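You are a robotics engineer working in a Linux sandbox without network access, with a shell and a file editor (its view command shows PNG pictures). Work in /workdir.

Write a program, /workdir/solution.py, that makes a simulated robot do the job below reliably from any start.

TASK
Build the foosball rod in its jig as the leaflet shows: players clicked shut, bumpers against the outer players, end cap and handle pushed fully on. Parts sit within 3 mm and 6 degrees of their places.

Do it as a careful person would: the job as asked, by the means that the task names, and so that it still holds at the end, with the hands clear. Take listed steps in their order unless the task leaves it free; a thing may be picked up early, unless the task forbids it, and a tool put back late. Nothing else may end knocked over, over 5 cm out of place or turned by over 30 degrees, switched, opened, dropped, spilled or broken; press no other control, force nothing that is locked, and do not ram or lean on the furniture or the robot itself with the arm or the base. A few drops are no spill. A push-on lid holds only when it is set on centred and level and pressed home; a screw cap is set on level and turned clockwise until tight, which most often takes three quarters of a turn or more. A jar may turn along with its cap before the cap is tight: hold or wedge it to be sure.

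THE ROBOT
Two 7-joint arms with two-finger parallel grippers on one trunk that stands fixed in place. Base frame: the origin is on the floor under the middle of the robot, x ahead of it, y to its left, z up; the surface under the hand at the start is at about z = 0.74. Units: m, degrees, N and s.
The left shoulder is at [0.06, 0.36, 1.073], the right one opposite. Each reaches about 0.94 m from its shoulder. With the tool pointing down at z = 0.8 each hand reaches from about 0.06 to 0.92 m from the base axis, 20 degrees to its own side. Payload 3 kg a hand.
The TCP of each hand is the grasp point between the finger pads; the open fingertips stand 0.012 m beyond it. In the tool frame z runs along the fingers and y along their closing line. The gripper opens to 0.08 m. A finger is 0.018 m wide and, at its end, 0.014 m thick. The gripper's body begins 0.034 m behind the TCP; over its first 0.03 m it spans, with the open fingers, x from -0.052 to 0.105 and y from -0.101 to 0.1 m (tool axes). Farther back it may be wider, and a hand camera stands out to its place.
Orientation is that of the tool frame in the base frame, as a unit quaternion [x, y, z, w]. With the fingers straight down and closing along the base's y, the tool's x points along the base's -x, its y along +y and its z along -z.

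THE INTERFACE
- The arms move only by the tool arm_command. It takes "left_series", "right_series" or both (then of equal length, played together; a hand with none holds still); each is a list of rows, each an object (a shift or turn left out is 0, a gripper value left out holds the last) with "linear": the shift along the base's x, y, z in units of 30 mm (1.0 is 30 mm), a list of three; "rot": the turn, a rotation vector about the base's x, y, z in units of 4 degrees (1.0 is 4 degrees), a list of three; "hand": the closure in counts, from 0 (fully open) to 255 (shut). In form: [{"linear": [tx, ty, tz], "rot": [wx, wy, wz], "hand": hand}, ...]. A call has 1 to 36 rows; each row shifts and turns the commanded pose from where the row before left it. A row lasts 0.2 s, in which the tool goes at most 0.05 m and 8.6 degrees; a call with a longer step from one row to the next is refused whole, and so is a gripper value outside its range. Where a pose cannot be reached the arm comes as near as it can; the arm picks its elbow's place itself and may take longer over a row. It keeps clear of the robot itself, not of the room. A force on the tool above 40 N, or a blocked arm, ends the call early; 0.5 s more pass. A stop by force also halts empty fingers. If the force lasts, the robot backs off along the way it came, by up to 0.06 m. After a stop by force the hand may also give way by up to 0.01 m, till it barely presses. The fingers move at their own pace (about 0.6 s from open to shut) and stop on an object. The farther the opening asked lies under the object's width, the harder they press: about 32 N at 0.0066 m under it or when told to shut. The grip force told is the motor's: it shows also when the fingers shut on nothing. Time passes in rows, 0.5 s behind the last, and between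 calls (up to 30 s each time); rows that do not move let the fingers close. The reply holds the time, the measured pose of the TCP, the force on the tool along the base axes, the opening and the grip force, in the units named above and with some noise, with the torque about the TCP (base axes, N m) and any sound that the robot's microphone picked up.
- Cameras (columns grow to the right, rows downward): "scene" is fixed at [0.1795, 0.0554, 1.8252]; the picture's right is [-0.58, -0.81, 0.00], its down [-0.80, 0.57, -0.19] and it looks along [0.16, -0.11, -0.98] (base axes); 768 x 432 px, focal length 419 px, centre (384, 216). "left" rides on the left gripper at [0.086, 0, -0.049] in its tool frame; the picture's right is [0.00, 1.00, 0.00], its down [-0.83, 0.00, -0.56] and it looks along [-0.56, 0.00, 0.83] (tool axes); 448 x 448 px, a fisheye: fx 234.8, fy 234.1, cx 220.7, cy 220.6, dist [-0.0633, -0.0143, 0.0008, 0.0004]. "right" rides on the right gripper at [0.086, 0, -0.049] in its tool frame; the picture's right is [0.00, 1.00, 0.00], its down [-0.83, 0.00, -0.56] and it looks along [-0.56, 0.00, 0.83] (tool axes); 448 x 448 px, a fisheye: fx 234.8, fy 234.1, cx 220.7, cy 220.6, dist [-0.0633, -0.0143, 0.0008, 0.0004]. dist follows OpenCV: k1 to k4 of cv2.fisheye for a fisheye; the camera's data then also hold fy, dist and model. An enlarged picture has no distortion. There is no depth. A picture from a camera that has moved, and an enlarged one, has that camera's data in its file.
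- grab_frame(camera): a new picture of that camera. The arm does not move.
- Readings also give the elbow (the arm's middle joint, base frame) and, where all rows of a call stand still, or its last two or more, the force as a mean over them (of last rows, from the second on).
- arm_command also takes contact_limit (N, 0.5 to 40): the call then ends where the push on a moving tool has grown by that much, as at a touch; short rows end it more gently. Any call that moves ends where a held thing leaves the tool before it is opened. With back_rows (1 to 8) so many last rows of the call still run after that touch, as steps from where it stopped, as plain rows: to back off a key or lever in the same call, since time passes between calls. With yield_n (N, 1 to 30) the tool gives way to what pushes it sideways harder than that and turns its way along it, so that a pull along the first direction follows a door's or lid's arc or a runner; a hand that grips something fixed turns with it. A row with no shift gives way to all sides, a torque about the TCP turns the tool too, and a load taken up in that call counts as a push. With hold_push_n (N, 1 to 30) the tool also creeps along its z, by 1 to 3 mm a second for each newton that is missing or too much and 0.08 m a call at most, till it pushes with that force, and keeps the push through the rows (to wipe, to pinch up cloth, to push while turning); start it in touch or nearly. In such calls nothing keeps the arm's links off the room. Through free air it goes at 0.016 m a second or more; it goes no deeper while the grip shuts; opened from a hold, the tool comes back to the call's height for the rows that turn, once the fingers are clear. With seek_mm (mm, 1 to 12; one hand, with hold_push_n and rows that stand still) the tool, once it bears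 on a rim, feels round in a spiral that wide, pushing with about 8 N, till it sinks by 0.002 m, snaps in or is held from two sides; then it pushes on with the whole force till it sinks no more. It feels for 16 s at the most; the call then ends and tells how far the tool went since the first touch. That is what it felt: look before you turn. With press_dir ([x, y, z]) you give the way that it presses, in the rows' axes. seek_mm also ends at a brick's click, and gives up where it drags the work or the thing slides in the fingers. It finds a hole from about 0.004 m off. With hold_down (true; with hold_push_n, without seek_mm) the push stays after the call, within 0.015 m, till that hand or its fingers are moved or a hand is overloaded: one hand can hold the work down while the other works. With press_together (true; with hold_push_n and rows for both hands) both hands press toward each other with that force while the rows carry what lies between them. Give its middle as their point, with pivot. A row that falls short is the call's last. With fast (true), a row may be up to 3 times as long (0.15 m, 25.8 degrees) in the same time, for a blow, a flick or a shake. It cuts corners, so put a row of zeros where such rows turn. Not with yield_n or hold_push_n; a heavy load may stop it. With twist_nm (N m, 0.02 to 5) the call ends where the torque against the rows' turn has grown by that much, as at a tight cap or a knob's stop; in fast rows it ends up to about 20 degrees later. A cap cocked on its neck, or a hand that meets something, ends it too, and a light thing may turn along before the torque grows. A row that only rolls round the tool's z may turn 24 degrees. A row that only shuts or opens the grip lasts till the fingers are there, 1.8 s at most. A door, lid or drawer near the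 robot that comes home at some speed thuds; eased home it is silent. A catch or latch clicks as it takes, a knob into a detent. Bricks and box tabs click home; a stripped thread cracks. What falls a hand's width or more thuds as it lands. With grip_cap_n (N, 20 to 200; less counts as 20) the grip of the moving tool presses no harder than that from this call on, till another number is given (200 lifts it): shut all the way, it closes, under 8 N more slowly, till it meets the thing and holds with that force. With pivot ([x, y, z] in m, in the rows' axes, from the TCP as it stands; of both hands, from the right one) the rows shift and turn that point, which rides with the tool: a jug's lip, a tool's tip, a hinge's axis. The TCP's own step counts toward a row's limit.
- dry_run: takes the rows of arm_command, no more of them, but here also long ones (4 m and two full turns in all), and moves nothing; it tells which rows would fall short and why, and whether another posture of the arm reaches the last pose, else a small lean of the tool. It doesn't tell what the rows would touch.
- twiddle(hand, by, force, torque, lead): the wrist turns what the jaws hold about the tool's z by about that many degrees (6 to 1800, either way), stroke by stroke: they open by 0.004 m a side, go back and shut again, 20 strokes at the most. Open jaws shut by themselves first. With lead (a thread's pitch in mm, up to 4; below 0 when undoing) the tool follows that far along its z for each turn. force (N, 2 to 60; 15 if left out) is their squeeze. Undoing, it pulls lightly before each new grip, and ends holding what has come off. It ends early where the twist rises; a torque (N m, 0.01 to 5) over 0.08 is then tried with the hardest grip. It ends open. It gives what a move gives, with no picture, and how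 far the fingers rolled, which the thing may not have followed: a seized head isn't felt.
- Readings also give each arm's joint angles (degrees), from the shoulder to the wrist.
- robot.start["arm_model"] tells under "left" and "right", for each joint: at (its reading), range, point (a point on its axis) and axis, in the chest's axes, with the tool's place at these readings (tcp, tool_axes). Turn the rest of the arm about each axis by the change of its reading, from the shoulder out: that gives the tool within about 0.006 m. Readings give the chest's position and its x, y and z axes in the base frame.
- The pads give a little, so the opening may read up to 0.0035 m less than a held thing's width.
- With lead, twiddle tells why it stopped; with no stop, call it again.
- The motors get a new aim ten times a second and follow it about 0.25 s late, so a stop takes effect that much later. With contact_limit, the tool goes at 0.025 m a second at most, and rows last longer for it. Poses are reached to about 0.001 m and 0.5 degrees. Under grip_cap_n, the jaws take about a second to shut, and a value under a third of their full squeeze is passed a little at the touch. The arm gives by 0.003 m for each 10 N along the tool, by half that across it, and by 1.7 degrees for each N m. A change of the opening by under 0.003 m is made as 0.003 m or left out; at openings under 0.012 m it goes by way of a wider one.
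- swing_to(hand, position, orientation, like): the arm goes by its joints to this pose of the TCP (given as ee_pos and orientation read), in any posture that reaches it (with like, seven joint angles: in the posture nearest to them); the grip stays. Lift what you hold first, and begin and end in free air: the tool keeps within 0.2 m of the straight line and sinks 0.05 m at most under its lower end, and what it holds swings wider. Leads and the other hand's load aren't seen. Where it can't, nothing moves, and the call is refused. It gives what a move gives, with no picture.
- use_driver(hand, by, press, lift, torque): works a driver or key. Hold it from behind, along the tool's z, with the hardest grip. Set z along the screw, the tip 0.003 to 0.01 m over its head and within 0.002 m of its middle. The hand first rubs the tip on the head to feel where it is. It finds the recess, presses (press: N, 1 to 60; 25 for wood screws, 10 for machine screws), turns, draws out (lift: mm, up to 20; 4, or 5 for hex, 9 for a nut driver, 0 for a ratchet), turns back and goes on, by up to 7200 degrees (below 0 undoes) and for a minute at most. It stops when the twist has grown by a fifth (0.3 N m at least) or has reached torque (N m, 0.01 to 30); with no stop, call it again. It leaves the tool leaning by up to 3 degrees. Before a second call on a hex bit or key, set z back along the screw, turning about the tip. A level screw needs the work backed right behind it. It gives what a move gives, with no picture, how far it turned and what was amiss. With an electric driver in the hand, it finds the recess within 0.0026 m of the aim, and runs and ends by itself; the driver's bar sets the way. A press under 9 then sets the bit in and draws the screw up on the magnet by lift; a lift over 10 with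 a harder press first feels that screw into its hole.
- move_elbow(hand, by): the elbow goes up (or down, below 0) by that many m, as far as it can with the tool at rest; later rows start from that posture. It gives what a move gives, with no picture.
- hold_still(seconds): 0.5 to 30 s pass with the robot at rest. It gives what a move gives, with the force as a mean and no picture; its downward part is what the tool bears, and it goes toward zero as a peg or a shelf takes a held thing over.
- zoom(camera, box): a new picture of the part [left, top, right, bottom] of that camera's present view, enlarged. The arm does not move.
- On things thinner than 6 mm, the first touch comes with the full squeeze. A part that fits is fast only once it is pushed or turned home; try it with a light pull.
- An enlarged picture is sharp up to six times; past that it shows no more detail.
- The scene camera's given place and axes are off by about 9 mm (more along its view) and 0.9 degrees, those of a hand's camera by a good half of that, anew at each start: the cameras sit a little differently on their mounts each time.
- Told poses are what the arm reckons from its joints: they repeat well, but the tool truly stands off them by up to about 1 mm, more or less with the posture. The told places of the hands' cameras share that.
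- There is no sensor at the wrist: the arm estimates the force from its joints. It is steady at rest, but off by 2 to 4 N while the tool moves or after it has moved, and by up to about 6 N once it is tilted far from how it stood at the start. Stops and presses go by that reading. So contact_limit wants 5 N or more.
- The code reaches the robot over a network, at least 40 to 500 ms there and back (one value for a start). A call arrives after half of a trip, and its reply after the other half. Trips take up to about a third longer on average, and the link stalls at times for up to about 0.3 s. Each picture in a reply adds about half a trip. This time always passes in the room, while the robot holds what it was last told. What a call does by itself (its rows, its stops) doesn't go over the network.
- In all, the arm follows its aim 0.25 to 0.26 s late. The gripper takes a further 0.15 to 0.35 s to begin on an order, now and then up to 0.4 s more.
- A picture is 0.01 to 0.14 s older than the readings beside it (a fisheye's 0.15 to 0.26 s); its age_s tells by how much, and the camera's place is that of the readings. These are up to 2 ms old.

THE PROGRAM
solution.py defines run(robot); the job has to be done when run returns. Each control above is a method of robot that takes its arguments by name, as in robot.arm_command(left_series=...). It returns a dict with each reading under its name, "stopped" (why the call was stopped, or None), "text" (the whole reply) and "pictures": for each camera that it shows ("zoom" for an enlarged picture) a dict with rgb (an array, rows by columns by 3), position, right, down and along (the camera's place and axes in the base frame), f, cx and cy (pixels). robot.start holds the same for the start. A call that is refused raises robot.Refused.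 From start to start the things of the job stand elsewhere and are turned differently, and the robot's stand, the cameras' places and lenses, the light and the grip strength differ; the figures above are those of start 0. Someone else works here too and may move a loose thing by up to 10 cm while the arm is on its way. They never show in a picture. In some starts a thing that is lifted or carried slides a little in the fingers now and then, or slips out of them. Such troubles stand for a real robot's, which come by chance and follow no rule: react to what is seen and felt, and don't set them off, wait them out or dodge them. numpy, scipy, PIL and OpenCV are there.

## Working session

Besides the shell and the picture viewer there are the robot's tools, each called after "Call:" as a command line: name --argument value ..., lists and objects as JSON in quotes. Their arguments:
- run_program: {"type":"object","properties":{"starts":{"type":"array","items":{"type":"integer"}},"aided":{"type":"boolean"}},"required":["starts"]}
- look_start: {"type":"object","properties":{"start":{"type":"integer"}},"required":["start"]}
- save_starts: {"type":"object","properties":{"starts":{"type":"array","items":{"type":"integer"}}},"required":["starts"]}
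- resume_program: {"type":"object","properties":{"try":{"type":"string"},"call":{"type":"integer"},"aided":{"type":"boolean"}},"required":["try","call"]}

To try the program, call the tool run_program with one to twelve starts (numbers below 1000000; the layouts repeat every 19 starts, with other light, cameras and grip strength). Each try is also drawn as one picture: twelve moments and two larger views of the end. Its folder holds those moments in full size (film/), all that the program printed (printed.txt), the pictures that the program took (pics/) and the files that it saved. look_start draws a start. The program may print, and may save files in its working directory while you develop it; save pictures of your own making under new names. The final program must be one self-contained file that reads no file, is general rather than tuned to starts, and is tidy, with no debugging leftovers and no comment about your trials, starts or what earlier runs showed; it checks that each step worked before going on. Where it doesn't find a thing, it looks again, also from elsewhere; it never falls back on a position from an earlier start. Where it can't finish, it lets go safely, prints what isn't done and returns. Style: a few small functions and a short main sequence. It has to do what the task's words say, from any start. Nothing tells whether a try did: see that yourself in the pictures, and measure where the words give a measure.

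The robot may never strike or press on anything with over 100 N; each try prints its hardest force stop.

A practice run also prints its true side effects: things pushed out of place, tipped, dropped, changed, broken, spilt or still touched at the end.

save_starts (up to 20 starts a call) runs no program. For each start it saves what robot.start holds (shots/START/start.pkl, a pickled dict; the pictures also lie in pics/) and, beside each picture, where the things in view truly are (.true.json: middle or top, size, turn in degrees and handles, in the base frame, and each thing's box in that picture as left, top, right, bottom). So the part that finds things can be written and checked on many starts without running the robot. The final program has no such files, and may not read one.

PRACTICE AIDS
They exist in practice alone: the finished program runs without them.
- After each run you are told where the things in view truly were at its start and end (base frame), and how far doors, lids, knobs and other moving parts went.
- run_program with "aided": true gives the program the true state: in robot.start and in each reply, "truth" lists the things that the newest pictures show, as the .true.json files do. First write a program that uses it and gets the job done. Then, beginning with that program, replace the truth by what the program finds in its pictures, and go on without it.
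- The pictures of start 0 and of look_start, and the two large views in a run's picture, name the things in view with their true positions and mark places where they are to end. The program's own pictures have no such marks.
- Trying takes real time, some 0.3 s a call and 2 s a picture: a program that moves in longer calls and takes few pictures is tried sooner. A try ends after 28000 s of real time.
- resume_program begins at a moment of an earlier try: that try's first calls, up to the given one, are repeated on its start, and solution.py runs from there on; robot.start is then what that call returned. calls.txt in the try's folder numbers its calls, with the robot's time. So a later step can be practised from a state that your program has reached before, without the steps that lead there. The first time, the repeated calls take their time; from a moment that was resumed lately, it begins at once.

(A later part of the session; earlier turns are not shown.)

```bash
cd /workdir && cat dev/bench.py
```

```text
TELLTALE = {BACK: "green", FRONT: "green", BUMPER: "black", CAP: "yellow", HANDLE: "red"}
COUNTS = {BACK: 3, FRONT: 3, BUMPER: 2, CAP: 1, HANDLE: 1}
KINDS = ((FRONT, 9, range(0, 360, 10), 0.33), (HANDLE, 19, range(0, 180, 10), 0.5),  # shape, height, yaws, least share
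         (CAP, 14, range(0, 180, 15), 0.5), (BUMPER, 16, range(0, 180, 15), 0.55))
STUBBY = [(yaw, 0, 0) for yaw in range(0, 180, 30)] + [(0, 90, 0)]  # yaw, pitch and roll of the ways to lie
LIES = {HALF_PLAYER: [(0, 0, 0), (0, 0, 20), (0, 0, -20), (0, 0, 90), (0, 15, 0), (0, -15, 0)],
        BUMPER: STUBBY, CAP: STUBBY + [(0, -90, 0)], HANDLE: [(0, 0, 0), (180, 0, 0), (0, 12, 0), (0, -12, 0)]}


class Thing:
    """A shape at a place. It is sure while nothing can have changed the way it lies."""

    def __init__(self, shape, frame):
        self.shape, self.frame, self.sure = shape, frame, False

    @property
    def stray(self):
        return self.shape is not self.shape.kind

    @property
    def points(self):
        return apply(self.frame, self.shape.skin[0])

    def covers(self, other):
        """Whether the other thing lies partly in this one's place."""
        return (self.shape.top(apply(inv(self.frame), other.points[::5])[:, :2])[0] != "").mean() > 0.15

    def range(self, view):
        """How far off the thing seems in a view, its slant counted in."""
        line = (view.frame - self.frame)[:3, 3]
        return line @ line / line[2]

    def visible(self, view):
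        return view.values(view.clear, self.points).mean()

    def plain_in(self, view):
        return self.range(view) < 0.4 and self.visible(view) > 0.75

    def shows(self, view, maps, colour=None):
        """How well the thing shows one of its colours in a set of the view's maps."""
        colour = colour or TELLTALE[self.shape.kind]
        points = self.points[self.shape.skin[1] == colour]
        clear = view.values(view.clear, points)
        return (view.values(maps[colour], points) * clear).sum() / (clear.sum() + 5)

    def explain(self, views):
        """Keep the thing from being taken for something else."""
        for view in views:
            if self.shape is BACK and Thing(FRONT, lifted(self.frame, HALF)).shows(view, view.maps, "stripe") > 0.2:
                continue
            colours = ["wood"] if "wood" in self.shape.colours else view.maps
            view.blank([view.unexplained[colour] for colour in colours], self.shape, self.frame, 3)
            if self.shape is ROD:
                view.hide(ROD, self.frame)


class Relief:
    """The heights of a set of things over the table, widened by a margin (mm)."""

    def __init__(self, things, margin):
        self.heights = np.full((650, 1200), TABLE, np.float32)
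        for thing in things:
            points = thing.points
            np.maximum.at(self.heights, self.cells(points), points[:, 2] + 2 * MM)
        self.heights = cv2.dilate(self.heights, np.ones((margin + 1,) * 2, np.uint8))

    @staticmethod
    def cells(points):
        return tuple(np.clip((points[:, :2] + [0, 1.2]) / (2 * MM), 0, [649, 1199]).astype(int).T)

    def clears(self, frame, points):
        """Whether points, given in a frame, lie above everything."""
        points = apply(frame, points)
        return (points[:, 2] >= self.heights[self.cells(points)]).all()


def sheet(low, high, z):
    """Points all over a level rectangle given in mm."""
    return np.insert(grid(low, np.add(high, 0.1), 3), 2, z, axis=1) * MM


@lru_cache(None)
def underside(width, opening):
    """Points on the lower faces of a hand that shuts from an opening to a width (mm)."""
    outer = opening / 2 + 14.5
    finger = np.vstack([sheet((-9, -outer), (9, -width / 2 - 4), -12), sheet((-9, -outer - 6), (9, -outer), 12),
                        sheet((-9, -outer - 12), (9, -outer - 6), 19)])
    return np.vstack([finger, finger * [1, -1, 1], sheet((-24, -102), (24, 102), 32),
                      sheet((-105, -36), (54, 36), 38), *(sheet((54, -50), (54, 50), z) for z in range(65, 200, 8))])


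def footprint(shape, margin, z):
    """Points on a level rectangle round a shape, z (mm) above its bottom."""
    return sheet(shape.low[:2] / MM - margin, shape.high[:2] / MM + margin, shape.low[2] / MM + z)


class Bench:
    """The map of the table: the fixed things, the loose parts, and the parts that are built in."""

    def __init__(self, jig):
        self.jig, self.fixed, self.loose, self.built, self.rod = jig, [Thing(JIG, jig)], [], [], None
        self.lost_at = pose(0.17) @ jig  # where a missing part is looked for first

    def parts(self, shape):
        return [thing for thing in self.loose if thing.shape is shape]

    def missing(self, *left_out):
        return [shape for shape in COUNTS if sum(thing.shape.kind is shape for thing in self.others(*left_out)) < COUNTS[shape]]

    def lose(self, thing):
        self.loose.remove(thing)
        self.lost_at = thing.frame

    def others(self, *things):
        return [thing for thing in (*self.fixed, *self.loose, *self.built, self.rod) if thing not in things]

    def find_fixtures(self, views):
        """Find the rod on its rest, the leaflet and the parts' rests."""
        self.fixed[0].explain(views)
        frame = search(ROD_REST, views, self.jig, 8 * MM, np.arange(-21, 22, 1.5))[0][1]
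        frame, share, _ = refine(ROD_REST, frame, views, (5, 5, 0, 0, 0, 2))
        score, leaflet = find_leaflet([view for view in views if view.frame[0, 2] > 0.5], frame)
        if share < 0.35 or score < 0.5:
            raise Mishap("the rod's rest or the leaflet was not seen")
        self.rod = Thing(ROD, lifted(frame, 28 * MM))
        self.fixed[1:] = Thing(ROD_REST, frame), Thing(LEAFLET, leaflet)
        self.fixed[1].explain(views)
        for _, frame in search(RESTS[1], views, self.jig, 6 * MM, range(0, 180, 5))[:2]:
            fits = {shape: refine(shape, frame, views, (10, 5, 0, 0, 0, 4), reaches=(8, 5, 3, 2, 1.2)) for shape in RESTS}
            shape = max(fits, key=lambda shape: fits[shape][1])
            self.fixed.append(Thing(shape, fits[shape][0]))

    def rested(self, shape, frame):
        """The frame, level and at the height where the shape lies on what is under most of it."""
        frame = pose(*frame[:2, 3], TABLE, numbers(frame)[3])
        points, tops = apply(frame, shape.skin[0][::7]), TABLE
        for thing in self.fixed + [thing for thing in self.built if thing.shape is BACK]:
            if gap(thing.frame, frame)[0] < 320:
                tops = np.maximum(tops, thing.frame[2, 3] + thing.shape.top(apply(inv(thing.frame), points)[:, :2])[1][:, 2])
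        return at_height(frame, np.median(tops) - shape.low[2])

    def fit(self, thing, views):
        """The part that lies about where the thing is, the share of its borders that is confirmed, and its best view."""
        views = sorted(views, key=lambda view: -thing.visible(view) ** 2 / thing.range(view))[:2]
        shape, guesses = thing.shape, [thing.frame]
        if shape is FRONT:
            shape = FRONT if thing.shows(views[0], views[0].maps, "stripe") > 0.35 else BACK
        else:
            yaw = self.likely_yaw(shape, thing.frame)
            turns = [(numbers(thing.frame)[3] - yaw + 90) % 180 - 90] if shape is HANDLE else (0, -30, 30, -60, 60, 90)
            guesses = [pose(*thing.frame[:3, 3], yaw + turn) for turn in turns]
        fits = [refine(shape, guess, views, (5, 5, 0, 0, 0, 8)) for guess in guesses]
        frame, share, _ = max(fits, key=lambda fit: fit[1] + 0.08 * (gap(fit[0], guesses[0])[1] < 15))
        return Thing(shape, frame), share, views[0]

    def likely_yaw(self, shape, frame):
        """How a round part would lie: as it did before, else along the nearest rest with its opening towards the jig."""
        for old in self.loose[::-1]:
            if old.shape is shape and gap(old.frame, frame)[0] < 120:
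                return numbers(old.frame)[3]
        rest = min(self.fixed[3:], key=lambda rest: gap(rest.frame, frame)[0]).frame
        return numbers(rest)[3] + 180 * (rest[1, 0] * (frame - self.jig)[1, 3] > 0)

    def detect(self, views, known, keen, shape, height, yaws, least):
        """The parts of a kind that the views show, each with its best view."""
        frames = [thing.frame for thing in known] + [frame for _, frame in search(shape, views, self.jig, height * MM, yaws)]
        guesses = [Thing(shape, self.rested(shape, frame)) for frame in frames]
        fits = [self.fit(guess, views) for guess in guesses
                if any(guess.range(view) < 0.7 and guess.shows(view, view.unexplained) > 0.2 for view in views)]
        for thing, share, view in sorted(fits, key=lambda fit: -fit[1]):
            on_table = (thing.frame - self.jig)[0, 3] > -0.19
            sought = keen and TELLTALE[shape] in map(TELLTALE.get, self.missing())
            if share > (0.15 if sought else least) and on_table and thing.visible(view) > 0.4 and thing.shows(view, view.unexplained) > 0.28:
                thing.explain(views)
                yield thing, view

    def observe(self, views, keen=False):
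        """Bring the map of the loose parts up to date. A keen look takes even a poor likeness for a missing part."""
        lying = [thing for thing in self.loose if not thing.stray]
        for thing in self.others(*lying):
            thing.explain(views)
        for kind in KINDS:
            known = [thing for thing in lying if TELLTALE[thing.shape] == TELLTALE[kind[0]]]
            for thing, view in self.detect(views, known, keen, *kind):
                old = next((old for old in known if old.covers(thing)), None)
                if old is None:
                    self.loose.append(thing)
                    continue
                known.remove(old)
                if thing.plain_in(view):
                    old.shape, old.frame = thing.shape, thing.frame
            for thing in known:
                if any(thing.plain_in(view) and thing.shows(view, view.unexplained) < 0.2 for view in views):
                    self.lose(thing)
                else:
                    thing.explain(views)

    def attitude(self, shape, near, views):
        """The frame of a part that may lie in any way and at any height near a frame, and the share of it confirmed."""
        height, yaws = (9 * MM, range(0, 360, 10)) if shape is HALF_PLAYER else (1.3 * shape.high[2], range(0, 180, 15))
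        found = [(score - gap(frame, near)[0] / 500, lifted(frame, level))
                 for level in np.arange(0, 50, 8) * MM for score, frame in search(shape, views, self.jig, level + height, yaws)]
        guess = max(found, key=lambda candidate: candidate[0])[1]
        lies = [pose(yaw=yaw, pitch=pitch, roll=roll) for yaw, pitch, roll in LIES[shape]]
        fits = [refine(shape, guess @ lifted(lie, -apply(lie, np.vstack(shape.solids))[:, 2].min()), views, (5, 5, 5, 10, 10, 10))
                for lie in lies]
        return max(fits, key=lambda fit: fit[1])[:2]

    def examine(self, thing, views):
        """Find out from close views what a part is and how it lies. A back that is face down rocks on its pegs."""
        shape = thing.shape.kind
        for other in self.others(thing):
            other.explain(views)
        frame, share = self.attitude(HALF_PLAYER if shape in (BACK, FRONT) else shape, thing.frame, views)
        seen = Thing(shape.tipped(inv(levelled(frame)) @ frame), levelled(frame))
        colour, unexplained = np.median([(seen.shows(view, view.maps), seen.shows(view, view.unexplained)) for view in views], axis=0)
        if share < 0.35 or colour < (0.75 if shape is BUMPER else 0.4) or unexplained < 0.2:
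            return self.lose(thing)
        raised = apply(frame, core(shape, -12))[2] - TABLE - (shape.high - shape.low)[2] / 2
        flat = abs(frame[2, 0]) < 0.15 and raised < 8 * MM
        if shape in (BACK, FRONT):
            striped = np.mean([Thing(FRONT, frame).shows(view, view.maps, "stripe") for view in views]) > 0.3
            shape = BACK if BACK in self.missing(thing) and not striped else FRONT
            flat = flat and frame[2, 2] > 0.985 and raised < 3 * MM
            if not striped and (shape is FRONT or (not flat and raised < 8 * MM)):
                frame, flat = frame @ pose(z=HALF, roll=180), False
        elif np.cos(np.radians(numbers(frame)[3] - numbers(thing.frame)[3])) < 0:
            frame = frame @ pose(yaw=180)
        thing.shape = shape if flat else shape.tipped(inv(levelled(frame)) @ frame)
        thing.frame, thing.sure = self.rested(shape, frame) if flat else levelled(frame), True


def core(shape, along):
    """The point of a part's centre line at a place (mm) along it."""
    return apply(shape.tilt, [along * MM, 0, (shape.kind.low + shape.kind.high)[2] / 2])


Grip = namedtuple("Grip", "frame width opening")
Pick = namedtuple("Pick", "arm grip slide")
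PLAYER_HOLDS = (-57, 0, 22), (32, 0, 18), (-40, 0, 17), (-22, 0, 25)  # place along the part, turn, width
HOLDS = {BACK: ((2.5, 0, 30), *PLAYER_HOLDS), FRONT: ((18, 0, 30), (2.5, 0, 30), *PLAYER_HOLDS),
         BUMPER: ((-2, 0, 24), (0, 90, 22)), CAP: ((0, 0, 21), (0, 90, 24)), HANDLE: ((0, 0, 30), (-28, 0, 30), (28, 0, 30))}


def grips(shape, for_building):
    """The ways to hold a part, each from deep to shallow. It is built in by its first hold, a round one with the camera behind."""
    is_player = shape.kind in (BACK, FRONT)
    holds, heights = HOLDS[shape.kind], (3, 5.5, 7.8, 10) if is_player else (2.5, 4.5, 6.5)
    if abs(shape.tilt[2, 0]) > 0.8:
        holds, heights = [(0, turn, shape.high[1] * 2 / MM) for turn in range(0, 180, 30)], (11,)
    elif is_player and abs(shape.tilt[2, 2]) < 0.6:
        holds = [(along, turn, 12) for along, turn, _ in holds]
    flips = (0,) if for_building and not is_player else (0, 180)
    return [[Grip(lifted(pose(*core(shape, along), turn + flip), height * MM), width, width + room)
             for height in heights if core(shape, along)[2] + (height - 12.8) * MM > shape.low[2]]
            for room in (16, 9) for along, turn, width in holds[:1 if for_building else None] for flip in flips]


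def usual_grip(shape):
    return grips(shape, True)[0][0]


class Room:
    """The room that a set of obstacles leaves to hands and parts. A part may lie under the rod, but under nothing else."""

    def __init__(self, obstacles, margin):
        self.all = Relief(obstacles, margin)
        self.roof = Relief([thing for thing in obstacles if thing.shape is ROD], margin)
        self.walls = Relief([thing for thing in obstacles if thing.shape is not ROD], margin)

    def admits(self, arm, frame, grip):
        """Whether an arm can come down to a part at this frame, and shut or open there."""
        return arm.reaches(frame @ grip.frame) and self.all.clears(frame @ grip.frame, underside(grip.width, grip.opening))

    def slide(self, thing, arm, grip):
        """The shortest level shift after which a part can be lifted, or None."""
        skin = thing.shape.skin[0][::3]
        if self.roof.clears(thing.frame, skin):
            return np.zeros(3)
        sole = np.insert(skin[:, :2], 2, thing.shape.low[2] + 3 * MM, axis=1)
        for length, yaw in product(range(15, 100, 10), range(0, 360, 30)):
            shift = apply(pose(yaw=yaw), [length * MM, 0, 0])
            way = [pose(*share * shift) @ thing.frame for share in np.linspace(1, 0.15, 10)]
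            if self.roof.clears(way[0], skin) and all(
                    self.walls.clears(frame, sole) and self.admits(arm, frame, grip._replace(opening=grip.width)) for frame in way):
                return shift
        return None

    def picks(self, thing, arms, for_building):
        """The ways in which the arms can take a part, the best first."""
        for ways, arm in product(grips(thing.shape, for_building), arms):
            grip = next((grip for grip in ways if self.admits(arm, thing.frame, grip)), None)
            if grip and (slide := self.slide(thing, arm, grip)) is not None:
                yield Pick(arm, grip, slide)
```

```bash
cd /workdir && cat dev/vis.py
```

```text
from collections import namedtuple
from contextlib import suppress
from functools import cached_property, lru_cache
from itertools import chain, cycle, islice, product

import cv2
import numpy as np
from scipy.optimize import least_squares
from scipy.spatial import ConvexHull
from scipy.spatial.transform import Rotation

MM = 0.001
TABLE = 0.74


def pose(x=0.0, y=0.0, z=0.0, yaw=0.0, pitch=0.0, roll=0.0):
    """A 4 x 4 frame from a place in metres and turns in degrees."""
    frame = np.eye(4)
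    frame[:3, :3] = Rotation.from_euler("ZYX", [yaw, pitch, roll], degrees=True).as_matrix()
    frame[:3, 3] = x, y, z
    return frame


def nudge(vector):
    """The frame of a small shift and rotation vector."""
    frame = np.eye(4)
    frame[:3, :3] = Rotation.from_rotvec(vector[3:]).as_matrix()
    frame[:3, 3] = vector[:3]
    return frame


def apply(frame, points):
    return np.asarray(points, float) @ frame[:3, :3].T + frame[:3, 3]


inv = np.linalg.inv


def levelled(frame):
    """The frame with the same place and heading that lies level."""
    return pose(*frame[:3, 3], np.degrees(np.arctan2(frame[1, 0], frame[0, 0])))


def grid(low, high, step):
    """Places (x, y) all over a rectangle."""
    return np.mgrid[low[0]:high[0]:step, low[1]:high[1]:step].reshape(2, -1).T


def slab(outline, low, high):
    """Corners of a prism whose outline is given as (x, half width) pairs, in mm."""
    return np.array([(x, s * w, z) for x, w in outline for s in (-1, 1) for z in (low, high)], float)


def turned(profile, order=(0, 1, 2)):
    """Points of a body of revolution given as (place along the axis, radius) pairs, in mm."""
    angles = np.linspace(0, 2 * np.pi, 20, endpoint=False)
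    return np.array([(x, r * np.cos(a), r * np.sin(a)) for x, r in profile for a in angles])[:, order]


class Shape:
    """A thing made of coloured convex solids."""

    def __init__(self, name, *solids, step=1.5, plain=()):
        self.name, self.step, self.plain = name, step * MM, plain
        self.kind, self.tilt = self, np.eye(4)
        self.colours = np.array([colour for colour, _ in solids] + [""])
        self.solids = [points * MM for _, points in solids]
        self.low, self.high = np.vstack(self.solids).min(axis=0), np.vstack(self.solids).max(axis=0)
        self.planes, edges = [], []
        for index, points in enumerate(self.solids):
            hull = ConvexHull(points)
            self.planes.append(np.unique(hull.equations.round(7), axis=0))
            for face, corners in enumerate(hull.simplices):
                for k, other in enumerate(hull.neighbors[face]):
                    if other > face:
                        a, b = hull.points[np.delete(corners, k)]
                        edges.append([index, *a, *b, *hull.equations[face], *hull.equations[other]])
        self.edges = np.array(edges)

    def tipped(self, tilt):
        """The shape of the same thing when it does not lie as it should."""
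        shape = Shape(self.name, *((colour, apply(tilt, solid) / MM) for colour, solid in zip(self.colours, self.solids)))
        shape.kind, shape.tilt = self, tilt
        return shape

    def cast(self, origins, rays):
        """Which solid each ray meets first (-1 for none), and after how many ray lengths."""
        which, depth = np.full(len(rays), -1), np.full(len(rays), np.inf)
        for index, planes in enumerate(self.planes):
            slope = rays @ planes[:, :3].T + 1e-12
            reach = -(origins @ planes[:, :3].T + planes[:, 3]) / slope
            enter = np.where(slope < 0, reach, 0).max(axis=1)
            hit = (enter < np.where(slope > 0, reach, np.inf).min(axis=1)) & (enter < depth)
            which[hit], depth[hit] = index, enter[hit]
        return which, depth

    def top(self, places):
        """The colours and the points of the upper surface over places (x, y); the colour is empty beside the shape."""
        which, depth = self.cast(np.insert(places, 2, 1, axis=1), np.tile([0, 0, -1], (len(places), 1)))
        return self.colours[which], np.insert(places, 2, 1 - depth, axis=1)

    @cached_property
    def skin(self):
        """Points all over the upper surface, and their colours."""
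        colours, points = self.top(grid(self.low[:2] + 0.3 * MM, self.high[:2], 1.5 * MM))
        return points[colours != ""], colours[colours != ""]

    def outline(self, eye):
        """Points on the colour borders seen from the eye, their outward directions and both colours."""
        facing = [self.edges[:, k:k + 4] @ np.append(eye, 1) > 0 for k in (7, 11)]
        edges = self.edges[facing[0] != facing[1]]
        counts = np.ceil(np.linalg.norm(edges[:, 4:7] - edges[:, 1:4], axis=1) / self.step).astype(int)
        edges = np.repeat(edges, counts, axis=0)
        along = edges[:, 4:7] - edges[:, 1:4]
        points = edges[:, 1:4] + along * np.concatenate([(np.arange(n) + 0.5) / n for n in counts])[:, None]
        out = np.cross(along, points - eye)
        out *= (np.sign((out * (edges[:, 7:10] + edges[:, 11:14])).sum(axis=1)) / np.linalg.norm(out, axis=1))[:, None]
        inner, _ = self.cast(eye, points - 0.2 * MM * out - eye)
        outer, depth = self.cast(eye, points + 0.6 * MM * out - eye)
        inside, outside = self.colours[edges[:, 0].astype(int)], self.colours[outer]
        keep = (self.colours[inner] == inside) & (inside != outside) & (depth > 0.98)
        return points[keep], out[keep], inside[keep], outside[keep]


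def ramp(values, zero, one):
    return np.clip((values - zero) / (one - zero), 0, 1)


def colour_maps(rgb):
    """How much each pixel looks like each colour, judged against the grey of the table."""
    logs = np.log(cv2.GaussianBlur(rgb, (0, 0), 0.7) + 4)
    warm, golden = logs[..., 0] - logs[..., 1], logs[..., 1] - logs[..., 2]
    for _ in range(3):
        tint = np.hypot(warm, golden) + (logs[..., 1] < np.log(60))
        grey = tint <= max(0.22, np.percentile(tint, 1))
        warm, golden = warm - np.median(warm[grey]), golden - np.median(golden[grey])
    bright = np.exp(logs.max(axis=2) - np.median(logs.max(axis=2)[grey]))
    wood = ramp(warm, 0.06, 0.18) * ramp(golden, 0.1, 0.26)
    return {
        "green": ramp(-warm, 0.2, 0.6),
        "wood": wood,
        "nest": wood,
        "stripe": ramp(golden + 0.6 * warm, 0.15, 0.5) * ramp(warm, -0.5, -0.2),
        "yellow": ramp(golden - 1.5 * warm, 0.15, 0.4) * ramp(warm, 0.0, 0.1) * ramp(bright, 0.6, 0.9),
        "red": ramp(warm - golden, -0.05, 0.1) * ramp(warm, 0.2, 0.35),
        "black": ramp(bright, 0.7, 0.45) * ramp(np.hypot(warm, golden), 0.45, 0.25),
    }


def sample(image, spots):
    """The values of an image at a list or a grid of pixel places."""
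    grid = spots.reshape(len(spots), -1, 2).astype(np.float32)
    return cv2.remap(image, grid, None, cv2.INTER_LINEAR).reshape(spots.shape[:-1] + image.shape[2:])


class View:
    """A picture of a hand camera, with the camera's frame."""

    def __init__(self, picture, mount):
        self.lens = picture
        self.rgb = picture["rgb"].astype(np.float32)
        self.maps = colour_maps(self.rgb)
        self.unexplained = {colour: image.copy() for colour, image in self.maps.items()}
        rows, columns = np.indices(self.rgb.shape[:2])
        self.clear = ((np.hypot(columns - picture["cx"], rows - picture["cy"]) < 215) & (rows < 385)).astype(np.float32)
        axes = np.column_stack([picture["right"], picture["down"], picture["along"]])
        self.frame = nudge([*picture["position"], *Rotation.from_matrix(axes).as_rotvec()]) @ mount

    def project(self, points):
        """Pixels of points given in the camera's frame."""
        lens = self.lens
        off_axis = np.hypot(points[..., 0], points[..., 1]) + 1e-12
        angle = np.minimum(np.arctan2(off_axis, points[..., 2]), 1.5)
        radius = angle * np.polyval([*lens["dist"][::-1], 1], angle ** 2)
        return points[..., :2] * (radius / off_axis)[..., None] * [lens["f"], lens["fy"]] + [lens["cx"] - 0.5, lens["cy"] - 0.5]

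    def values(self, image, points):
        """What one of the view's maps holds at points given in the base frame."""
        return sample(image, self.project(apply(inv(self.frame), points)))

    def blank(self, images, shape, frame, margin):
        """Wipe a shape out of some of the view's maps."""
        covered = np.zeros(self.clear.shape, np.uint8)
        for index in range(len(shape.solids)):
            edges = shape.edges[shape.edges[:, 0] == index]
            points = np.linspace(edges[:, 1:4], edges[:, 4:7], 6).reshape(-1, 3)
            pixels = self.project(apply(inv(self.frame) @ frame, points))
            cv2.fillConvexPoly(covered, cv2.convexHull(np.rint(pixels).astype(np.int32)), 1)
        covered = cv2.dilate(covered, np.ones((2 * margin + 1,) * 2, np.uint8))
        for image in images:
            image[covered > 0] = 0

    def hide(self, shape, frame, margin=1):
        """Leave out from now on what a shape covers."""
        self.blank([self.clear], shape, frame, margin)

    def borders(self, shape, placed, reach):
        """Where the colour borders of a shape, placed in the camera's frame, show within reach (m) of their places."""
        points, out, inside, outside = shape.outline(inv(placed)[:3, 3])
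        spots = self.project(apply(placed, points))
        seen = sample(self.clear, spots) > 0.5
        if not seen.any():
            return np.zeros((0, 3)), np.zeros((0, 2)), np.zeros((0, 2)), np.zeros(0)
        points, out, inside, outside, spots = (a[seen] for a in (points, out, inside, outside, spots))
        normals = self.project(apply(placed, points + MM * out)) - spots
        scale = np.linalg.norm(normals, axis=1, keepdims=True)
        normals /= scale
        span = np.maximum(reach / MM * scale, 1.5)
        offsets = np.arange(-np.ceil(span.max()) - 2.5, np.ceil(span.max()) + 3, 0.5)
        lines = spots[:, None] + offsets[:, None] * normals[:, None]
        rgb = sample(self.rgb, lines)
        slope = np.linalg.norm(rgb[:, 5:-3] - rgb[:, 3:-5], axis=2)
        change = np.zeros_like(slope)
        for colour, image in self.maps.items():
            side = (inside == colour).astype(float) - (outside == colour)
            if side.any():
                amount = sample(image, lines)
                change += side[:, None] * (amount[:, :-8] - amount[:, 8:])
        plain = np.isin(inside, shape.plain)
        change[plain] = np.maximum(change[plain], 0.3)
        offsets = offsets[4:-4]
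        score = slope * np.clip(change, 0, 0.6) * np.exp(-0.7 * (offsets / span) ** 2) * (abs(offsets) <= span)
        rows, best = np.arange(len(points)), score.argmax(axis=1).clip(1, len(offsets) - 2)
        before, peak, after = (slope[rows, best + k] for k in (-1, 0, 1))
        shift = np.clip((after - before) / np.maximum(2 * (2 * peak - before - after), 1e-3), -1, 1)
        spots = spots + (offsets[best] + 0.5 * shift)[:, None] * normals
        return points, normals, spots, ramp(score[rows, best], 1.0, 8.0)


def refine(shape, frame, views, slack, mount_slack=(0,) * 6, reaches=(5, 3, 2, 1.2, 0.8)):
    """Fit a shape's frame to the views, by the given slack (mm, degrees) along and about its axes.

    Returns the frame, the share of its borders that the views confirm, and the correction of the camera's mount.
    """
    scale = np.concatenate([slack, mount_slack]) * np.tile([MM] * 3 + [np.radians(1)] * 3, 2)
    state = np.zeros(12)

    def placed(view, state):
        return inv(view.frame @ nudge(state[6:] * scale[6:])) @ frame @ nudge(state[:6] * scale[:6])

    def errors(state):
        return np.concatenate([((view.project(apply(placed(view, state), points)) - spots) * normals).sum(axis=1)
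                               for view, (points, normals, spots, _) in zip(views, found)])

    for reach in reaches:
        found = [view.borders(shape, placed(view, state), reach * MM) for view in views]
        trust = np.concatenate([f[3] for f in found])
        base = errors(state)
        slopes = np.column_stack([(errors(state + 1e-3 * e) - base) / 1e-3 if s else 0 * base
                                  for e, s in zip(np.eye(12), scale)])
        step = np.zeros(12)
        for width in np.geomspace(3 * reach, 0.5 * reach + 0.2, 6):
            weights = trust / (1 + ((base + slopes @ step) / width) ** 2) ** 2 * 0.5
            step = np.linalg.solve(slopes.T * weights @ slopes + np.eye(12), -slopes.T * weights @ base - state)
        state += step
    share = (trust * (abs(errors(state)) < 1.2)).sum() / max(len(trust), 20)
    return frame @ nudge(state[:6] * scale[:6]), share, nudge(state[6:] * scale[6:])


def search(shape, views, table, height, yaws, step=3 * MM):
    """Frames, best first, at which a shape lying flat matches the colours that are not yet explained in the views."""
    plane = apply(table, np.moveaxis(np.mgrid[-0.19:0.42:step, -0.645:0.645:step, height:height + 0.5:1][..., 0], 0, -1))
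    colours = [c for c in views[0].maps if c in shape.colours and c not in ("stripe", "nest")]
    maps, total = 0, 1e-3
    for view in views:
        points = apply(inv(view.frame), plane)
        pixels, distance = view.project(points), np.linalg.norm(points, axis=2)
        weight = sample(view.clear, pixels) * (distance < 0.55) / distance ** 8
        maps, total = maps + weight * np.array([sample(view.unexplained[c], pixels) for c in colours]), total + weight
    maps = (maps / total).astype(np.float32)
    radius = int(np.linalg.norm(np.maximum(-shape.low, shape.high)[:2]) / step) + 4
    places = np.mgrid[-radius:radius + 1, -radius:radius + 1].reshape(2, -1).T * step
    labels = shape.top(places)[0].reshape(2 * radius + 1, -1)
    labels[labels == "nest"] = "wood"
    around = cv2.dilate(np.uint8(labels != ""), np.ones((7, 7), np.uint8)) * (labels == "")
    weights = np.sqrt([(labels == c).sum() for c in colours])
    kernels = [np.float32(((labels == c) / w ** 2 - around / around.sum()) * w / weights.sum()) for c, w in zip(colours, weights)]
    scores = np.zeros((len(yaws), *plane.shape[:2]), np.float32)
    for score, yaw in zip(scores, yaws):
        turn = cv2.getRotationMatrix2D((radius, radius), float(yaw), 1)
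        for image, kernel in zip(maps, kernels):
            score += cv2.filter2D(image, -1, cv2.warpAffine(kernel, turn, kernel.shape), borderType=cv2.BORDER_CONSTANT)
    best, turns, found = scores.max(axis=0), scores.argmax(axis=0), []
    while len(found) < 12 and (best.max() > 0.25 or not found):
        cell = np.unravel_index(best.argmax(), best.shape)
        found.append((best[cell], pose(*plane[cell][:2], TABLE, yaws[turns[cell]])))
        best[np.linalg.norm(plane - plane[cell], axis=2) < 0.45 * max(shape.high - shape.low)] = 0
    return found


def find_leaflet(views, rod_rest):
    """The frame of the lower edge of the leaflet, a bright sheet that leans back behind the rod's rest."""
    def border(inset):
        spots = [(inset, y) for y in np.linspace(-0.2, 0.2, 15)]
        spots += [(up, side * (0.21 - inset)) for up in (0.015, 0.035, 0.055, 0.075) for side in (-1, 1)]
        return [(0.45 * up, y, 0.89 * up + 3 * MM) for up, y in spots]

    places = apply(rod_rest, np.mgrid[0.04:0.22:0.004, -0.25:0.25:0.008, 0:1].reshape(3, -1).T)
    shades = [np.log(cv2.GaussianBlur(view.rgb, (0, 0), 1).sum(axis=2) + 10) for view in views]
    found = []
    for yaw in np.arange(-27, 28, 1.5):
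        inner, outer = (places[:, None] + apply(pose(yaw=yaw), border(inset)) for inset in (5 * MM, -5 * MM))
        scores = sum(np.clip(view.values(shade, inner) - view.values(shade, outer), -0.2, 0.2).mean(axis=1)
                     for view, shade in zip(views, shades))
        found.append((scores.max() / (0.2 * len(views)), pose(*places[scores.argmax()], yaw)))
    return max(found, key=lambda candidate: candidate[0])


def player(name, *extras):
    """A player half, with its origin under the groove's middle and its head towards +x."""
    return Shape(name, ("black", slab([(-64, 11), (-51, 11)], 0, 11)), ("green", slab([(-51, 7), (-29, 9)], 0, 11)),
                 ("white", slab([(-29, 11), (-12, 13)], 0, 11)), ("green", slab([(22, 5), (25, 5)], 0, 11)), *extras)


def head(*profile):
    return "green", turned(profile, (1, 2, 0)) + [31, 0, 0]


def channel(name, length, width):
    """A parts rest: a floor between two rails."""
    rail = slab([(-length / 2, 2), (length / 2, 2)], 0, 7.5)
    return Shape(name, ("wood", slab([(-length / 2, width / 2), (length / 2, width / 2)], 0, 5)),
                 *[("wood", rail + [0, s * (width / 2 - 2), 0]) for s in (-1, 1)], step=2.5)


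PITCH, FLOOR, HALF, TIP = 130 * MM, 30 * MM, 11 * MM, 342 * MM
BACK = player("player back", ("green", slab([(-12, 15), (-6, 15)], 0, 11)), ("green", slab([(-6, 15), (6, 15)], 0, 5)),
              ("green", slab([(6, 15), (17, 15), (22, 10)], 0, 11)), head((0, 9), (11, 9)))
FRONT = player("player front", ("green", slab([(-12, 15), (17, 15), (22, 10)], 0, 11)), head((0, 9), (7, 9), (11, 5)),
               *[("stripe", slab([(-10.5, 2.2), (19.5, 2.2)], 11, 11.1) + [0, y, 0]) for y in (-8, 0, 8)])
HALF_PLAYER = player("player half", ("green", slab([(-12, 15), (17, 15), (22, 10)], 0, 11)), head((0, 9), (11, 9)))
BUMPER = Shape("bumper", ("black", turned([(-11, 9.5), (-9, 12), (9, 12), (11, 9.5)])))
CAP = Shape("end cap", ("yellow", turned([(-12, 7), (-9, 10.5), (11, 10.5), (12, 9.5)])))
HANDLE = Shape("handle", ("red", turned([(-47.5, 9.5), (-45, 13), (-39, 15), (10, 15), (33, 14)])),
               ("red", turned([(33, 14), (41, 15), (46, 15), (47.5, 13.5)])))
ROD = Shape("rod", ("steel", turned([(-289.5, 6), (340, 6), (342, 4.8)], (1, 0, 2))),
            ("black", turned([(-339.5, 6.05), (-289.5, 6.05)], (1, 0, 2))),
            ("steel", turned([(-342, 4.8), (-339.5, 6)], (1, 0, 2))),
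            *[("steel", turned([(s * 16, 6), (s * 18, 8.5), (s * 21.5, 8.5)], (1, 0, 2))) for s in (-1, 1)],
            step=2, plain=("steel",))
JIG = Shape("jig", ("wood", slab([(-75.5, 174.5), (51.5, 174.5)], 0, 13.7)),
            *[(colour, slab(outline, low, high) + [0, y, 0]) for y in (-130, 0, 130) for colour, outline, low, high in (
                ("wood", [(-69.5, 16.4), (-50, 16.4)], 13.7, 35.6), ("wood", [(-50, 14), (27, 14)], 13.7, 29.9),
                ("nest", [(-48, 14), (22, 14)], 29.9, 30), ("wood", [(27, 14.4), (45.5, 14.4)], 13.7, 35.6))],
            step=2.5, plain=("nest",))
ROD_REST = Shape("rod rest", ("wood", slab([(-13, 210), (13, 210)], 0, 6)),
                 *[("wood", slab([(-26, 10), (26, 10)], 0, 24) + [0, y, 0]) for y in (-220, 220)], step=3)
RESTS = channel("short rest", 170, 26), channel("long rest", 200, 29)
LEAFLET = Shape("leaflet", *[("paper", slab([(x - 4, 216), (200, 216)], 0, 2 * x + 10)) for x in range(0, 140, 5)])
```

```bash
cd /workdir && cat dev/hook.py; cat lg.sh st.sh build.sh
```

```text
# ---------------- development hooks ----------------
import pickle, time, traceback
np.set_printoptions(suppress=True, linewidth=200)
TRUE = {BACK: "player back", FRONT: "striped player front", BUMPER: "rubber bumper", CAP: "end cap", HANDLE: "rod handle", ROD: "steel rod"}
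STATE = {}
def six(T): return np.round(numbers(T) * [1000, 1000, 1000, 1, 1, 1], 1)
def say(*a):
    link = STATE["crew"].link
    with open("log.txt", "a") as f: _print("[%d %.0fs]" % (STATE["calls"], link.reading["time"]), *a, file=f)
import builtins
_print = builtins.print
def print(*a):
    _print("[%d]" % STATE["calls"], str(a[0])[-300:] if "Traceback" in str(a[0]) else str(a[0])[:110]); say("PRINT", *a)
def vs_truth(shape, frame):
    c = apply(frame, [-0.012 if shape in (BACK, FRONT) else 0, 0, {BACK: 0.008, FRONT: 0.0055}.get(shape, 0)])
    T = [t for t in STATE["crew"].link.reading.get("truth") or [] if t["name"] == TRUE.get(shape)]
    if not T: return ""
    t = min(T, key=lambda t: np.linalg.norm(c - t["centre"]))
    return "err %s yaw %.1f tilt %s" % (np.round((c - t["centre"]) * 1000, 1), (numbers(frame)[3] - t["yaw"] + 45) % 90 - 45, t.get("tilt"))
_call = Link.call
def call(self, control, **a):
    try: r = _call(self, control, **a)
    except Mishap as m: say("  REFUSED", m); raise
    STATE["calls"] += 1
    extra = [l for l in r["text"].split("\n") if l.strip() and not l.startswith(("left", "right", "chest", "time", "truth", "stopped in", "stops so far"))]
    for l in r["text"].split("\n"):
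        if "out of reach" in l: side = l.split()[0]; say("  REACH", l[:6], l[l.find("("):][:110], np.round(r[side + "_ee_pos"], 2), np.round(r[side + "_joint angles"]))
    if control == "swing_to": say("swing", a["hand"], np.round(r[a["hand"] + "_joint angles"]))
    if control == "arm_command" and (extra or (r["stopped"] and "as much as was asked" not in r["stopped"])): say("  note", extra, r["stopped"])
    return r
Link.call = call
_refine = refine
def refine(shape, frame, views, slack, *a, **k):
    out = _refine(shape, frame, views, slack, *a, **k)
    who = sys._getframe(1).f_code.co_name
    if who == "<listcomp>": who = sys._getframe(2).f_code.co_name
    if who not in ("fit", "attitude", "<dictcomp>", "find_fixtures"): say("  fit", who, shape.name, "d", six(inv(frame) @ out[0]), "share %.2f" % out[1], vs_truth(shape, out[0]))
    return out
import sys
_play = Link.play
def play(self, paths, touch=None):
    out = _play(self, paths, touch)
    if touch: say("  feel", touch, out, *["%s left %s F %s" % (arm.side[0], six(inv(p[-1]) @ arm.frame)[:3], arm.read("contact_force")) for arm, p in paths.items()])
    return out
Link.play = play
def traced(owner, name, describe):
    f = getattr(owner, name)
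    def g(*a, **k):
        say(name, describe(*a, **k)); return f(*a, **k)
    setattr(owner, name, g)
traced(Crew, "take", lambda c, t, p: f"{t.shape.name} {six(inv(c.jig) @ t.frame)} {p.arm.side} grip {six(p.grip.frame)[[0, 3]]} open {p.grip.opening} slide {np.round(p.slide * 1000)}")
traced(Crew, "lay_down", lambda c, a, s: f"{a.load.shape.name} {six(inv(c.jig) @ s) if s is not None else None}")
traced(Crew, "drag", lambda c, t: t.shape.name)
traced(Crew, "hand_over", lambda c, a: a.side)
traced(Crew, "tip_out", lambda c, a, l: a.side)
_examine = Bench.examine
def examine(self, t, views):
    say("examine", t.shape.name, six(inv(self.jig) @ t.frame), len(views), "views"); LOOKS[-1]["examine"] = (len(views), self.loose.index(t)); _examine(self, t, views)
    say("  ->", t.shape.name, "stray" * t.stray, "LOST" * (t not in self.loose), six(inv(self.jig) @ t.frame @ t.shape.tilt), vs_truth(t.shape.kind, t.frame @ t.shape.tilt))
Bench.examine = examine
traced(Crew, "recover", lambda c: "")
_observe = Bench.observe
def observe(self, views, **a):
    before = list(self.loose); _observe(self, views, **a)
    for t in before:
        if t not in self.loose: say("  gone", t.shape.name, six(inv(self.jig) @ t.frame))
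    for t in self.loose:
        if t not in before: say("  new", t.shape.name, six(inv(self.jig) @ t.frame), vs_truth(t.shape, t.frame))
Bench.observe = observe
_attempt = Crew.attempt
def attempt(self, what, step, *a):
    say("STEP", what)
    return _attempt(self, what, step, *a)
Crew.attempt = attempt
_init = Crew.__init__
def init(self, robot):
    _init(self, robot); STATE.update(crew=self, calls=0)
Crew.__init__ = init
LOOKS = []
_look = Arm.look
def look(self):
    v = _look(self); c = STATE["crew"]; b = c.bench
    pack = lambda L: [(t.shape.name, t.frame) for t in L if t]
    LOOKS.append(dict(call=STATE["calls"], side=self.side, mount=self.mount, hand=self.frame, width=float(self.read("gripper_width")), jig=self.jig,
                      who=sys._getframe(1).f_code.co_name, load=self.load and (self.load.shape.name, self.held), truth=self.link.reading.get("truth"),
                      bench=b and dict(jig=b.jig, fixed=pack(b.fixed), loose=pack(b.loose), built=pack(b.built), rod=pack([b.rod]))))
    return v
Arm.look = look
_run = run
def tally():
    c = STATE["crew"]
    if "truth" not in c.link.robot.start: return
    T = c.link.call("grab_frame", camera="scene")["truth"]
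    J = np.round(c.jig[:3, 3], 2)
    rows = sorted((round((t["centre"][1] - J[1]) * 1000), t["name"].split()[-1], round((t["centre"][0] - J[0]) * 1000), round((t["centre"][2] - 0.74) * 1000))
                  for t in T if t["name"] in TRUE.values())
    want = {"back": ((-130, 0, 130), -12, 38), "front": ((-130, 0, 130), -12, 47), "rod": ((0,), 0, 41), "bumper": ((-156, 156), 0, 40.5), "cap": ((336,), 0, 40.5), "handle": ((-337,), 0, 41)}
    errs = [np.linalg.norm([min(abs(y - w) for w in want[n][0]), x - want[n][1], z - want[n][2]]) for y, n, x, z in rows]
    say("RESULT", len(rows), "worst %.1f" % max(errs), "clicks", c.link.clicks, rows)
_still = still_on
def still_on(crew, arm, thing):
    out = _still(crew, arm, thing); say("still_on", thing.shape.name, out, six(inv(arm.jig) @ thing.frame)[:3]); return out
_press = press_home
def press_home(crew, shapes, *a):
    say("press_home", shapes[0].name); _press(crew, shapes, *a)
def run(robot):
    try: _run(robot); tally()
    except Exception: print(traceback.format_exc())
    say("END"); pickle.dump(LOOKS, open("looks.pkl", "wb"))
#!/bin/bash
# lg.sh RUN [from] [to] : log lines by call number
awk -v a=${2:-0} -v b=${3:-99999} '{c=substr($1,2)+0} c>=a && c<=b' /workdir/runs/$1/log.txt | sed 's/  */ /g; s/\[ /[/g; s/player //g' | cut -c1-${W:-150}
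#!/bin/bash
# st.sh RUN : stray-handling lines of a log
W=400 ./lg.sh $1 45 | grep -E "DROPPED|  ?-> |hand_over|drag|tip_out|PRINT|REACH|REFUSED|drop failed|STATE|note|gone" | grep -v "missing \[\] strays \[\]" | sed -E 's/array\(//g; s/\]\),/]/g; s/^\[([0-9]+) [0-9]+s\]/\1/; s/\.([] ,])/\1/g' | cut -c1-${W:-140}
#!/bin/bash
cd /workdir && cat dev/vis.py dev/arm.py dev/bench.py dev/job.py > solution.py && if [ "$1" != final ]; then cat dev/hook.py >> solution.py; fi && python -c "import solution"
```

Call:
run_program --starts '[41]' --aided true

```text
start 41: the program ran to its end; ended at 745 s after 520 calls; force stops 0; side effects: none; picture: runs/047_start41/film.png
truly, at the start (base frame, m): player back middle [0.331, -0.052, 0.748], turned -60.0 degrees; player back middle [0.32, 0.244, 0.748], turned -57.0 degrees; player back middle [0.428, 0.462, 0.748], turned -173.0 degrees; steel rod middle [0.596, -0.125, 0.768], turned 8.0 degrees; rubber bumper middle [0.497, 0.182, 0.757], turned 94.0 degrees; rubber bumper middle [0.498, -0.32, 0.757], turned 2.0 degrees; end cap middle [0.492, 0.269, 0.756], turned -86.0 degrees; striped player front middle [0.309, -0.197, 0.745], turned 11.0 degrees; striped player front middle [0.358, -0.554, 0.745], turned 135.0 degrees; striped player front middle [0.345, -0.326, 0.745], turned -134.0 degrees; rod handle middle [0.503, -0.422, 0.76], turned 93.0 degrees; short parts rest middle [0.495, 0.227, 0.744], turned -86.0 degrees; rod rest middle [0.597, -0.125, 0.754], turned -82.0 degrees; long parts rest middle [0.502, -0.39, 0.744], turned -88.0 degrees; leaflet middle [0.801, -0.07, 0.873], turned -87.0 degrees
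truly, at the end (base frame, m): player back middle [0.448, -0.18, 0.778], turned -90.0 degrees; player back middle [0.448, -0.05, 0.778], turned -90.0 degrees; player back middle [0.448, 0.079, 0.778], turned -90.0 degrees; steel rod middle [0.461, -0.05, 0.781], turned 0.0 degrees; rubber bumper middle [0.461, 0.105, 0.78], turned 0.0 degrees; rubber bumper middle [0.461, -0.206, 0.78], turned -180.0 degrees; end cap middle [0.461, 0.286, 0.78], turned 180.0 degrees; striped player front middle [0.448, 0.079, 0.787], turned -90.0 degrees; striped player front middle [0.448, -0.18, 0.787], turned -90.0 degrees; striped player front middle [0.448, -0.05, 0.787], turned -90.0 degrees; rod handle middle [0.46, -0.387, 0.781], turned 0.0 degrees; long parts rest middle [0.503, -0.39, 0.744], turned -88.0 degrees; short parts rest middle [0.496, 0.227, 0.744], turned -86.0 degrees
[519] The foosball rod is built.
```

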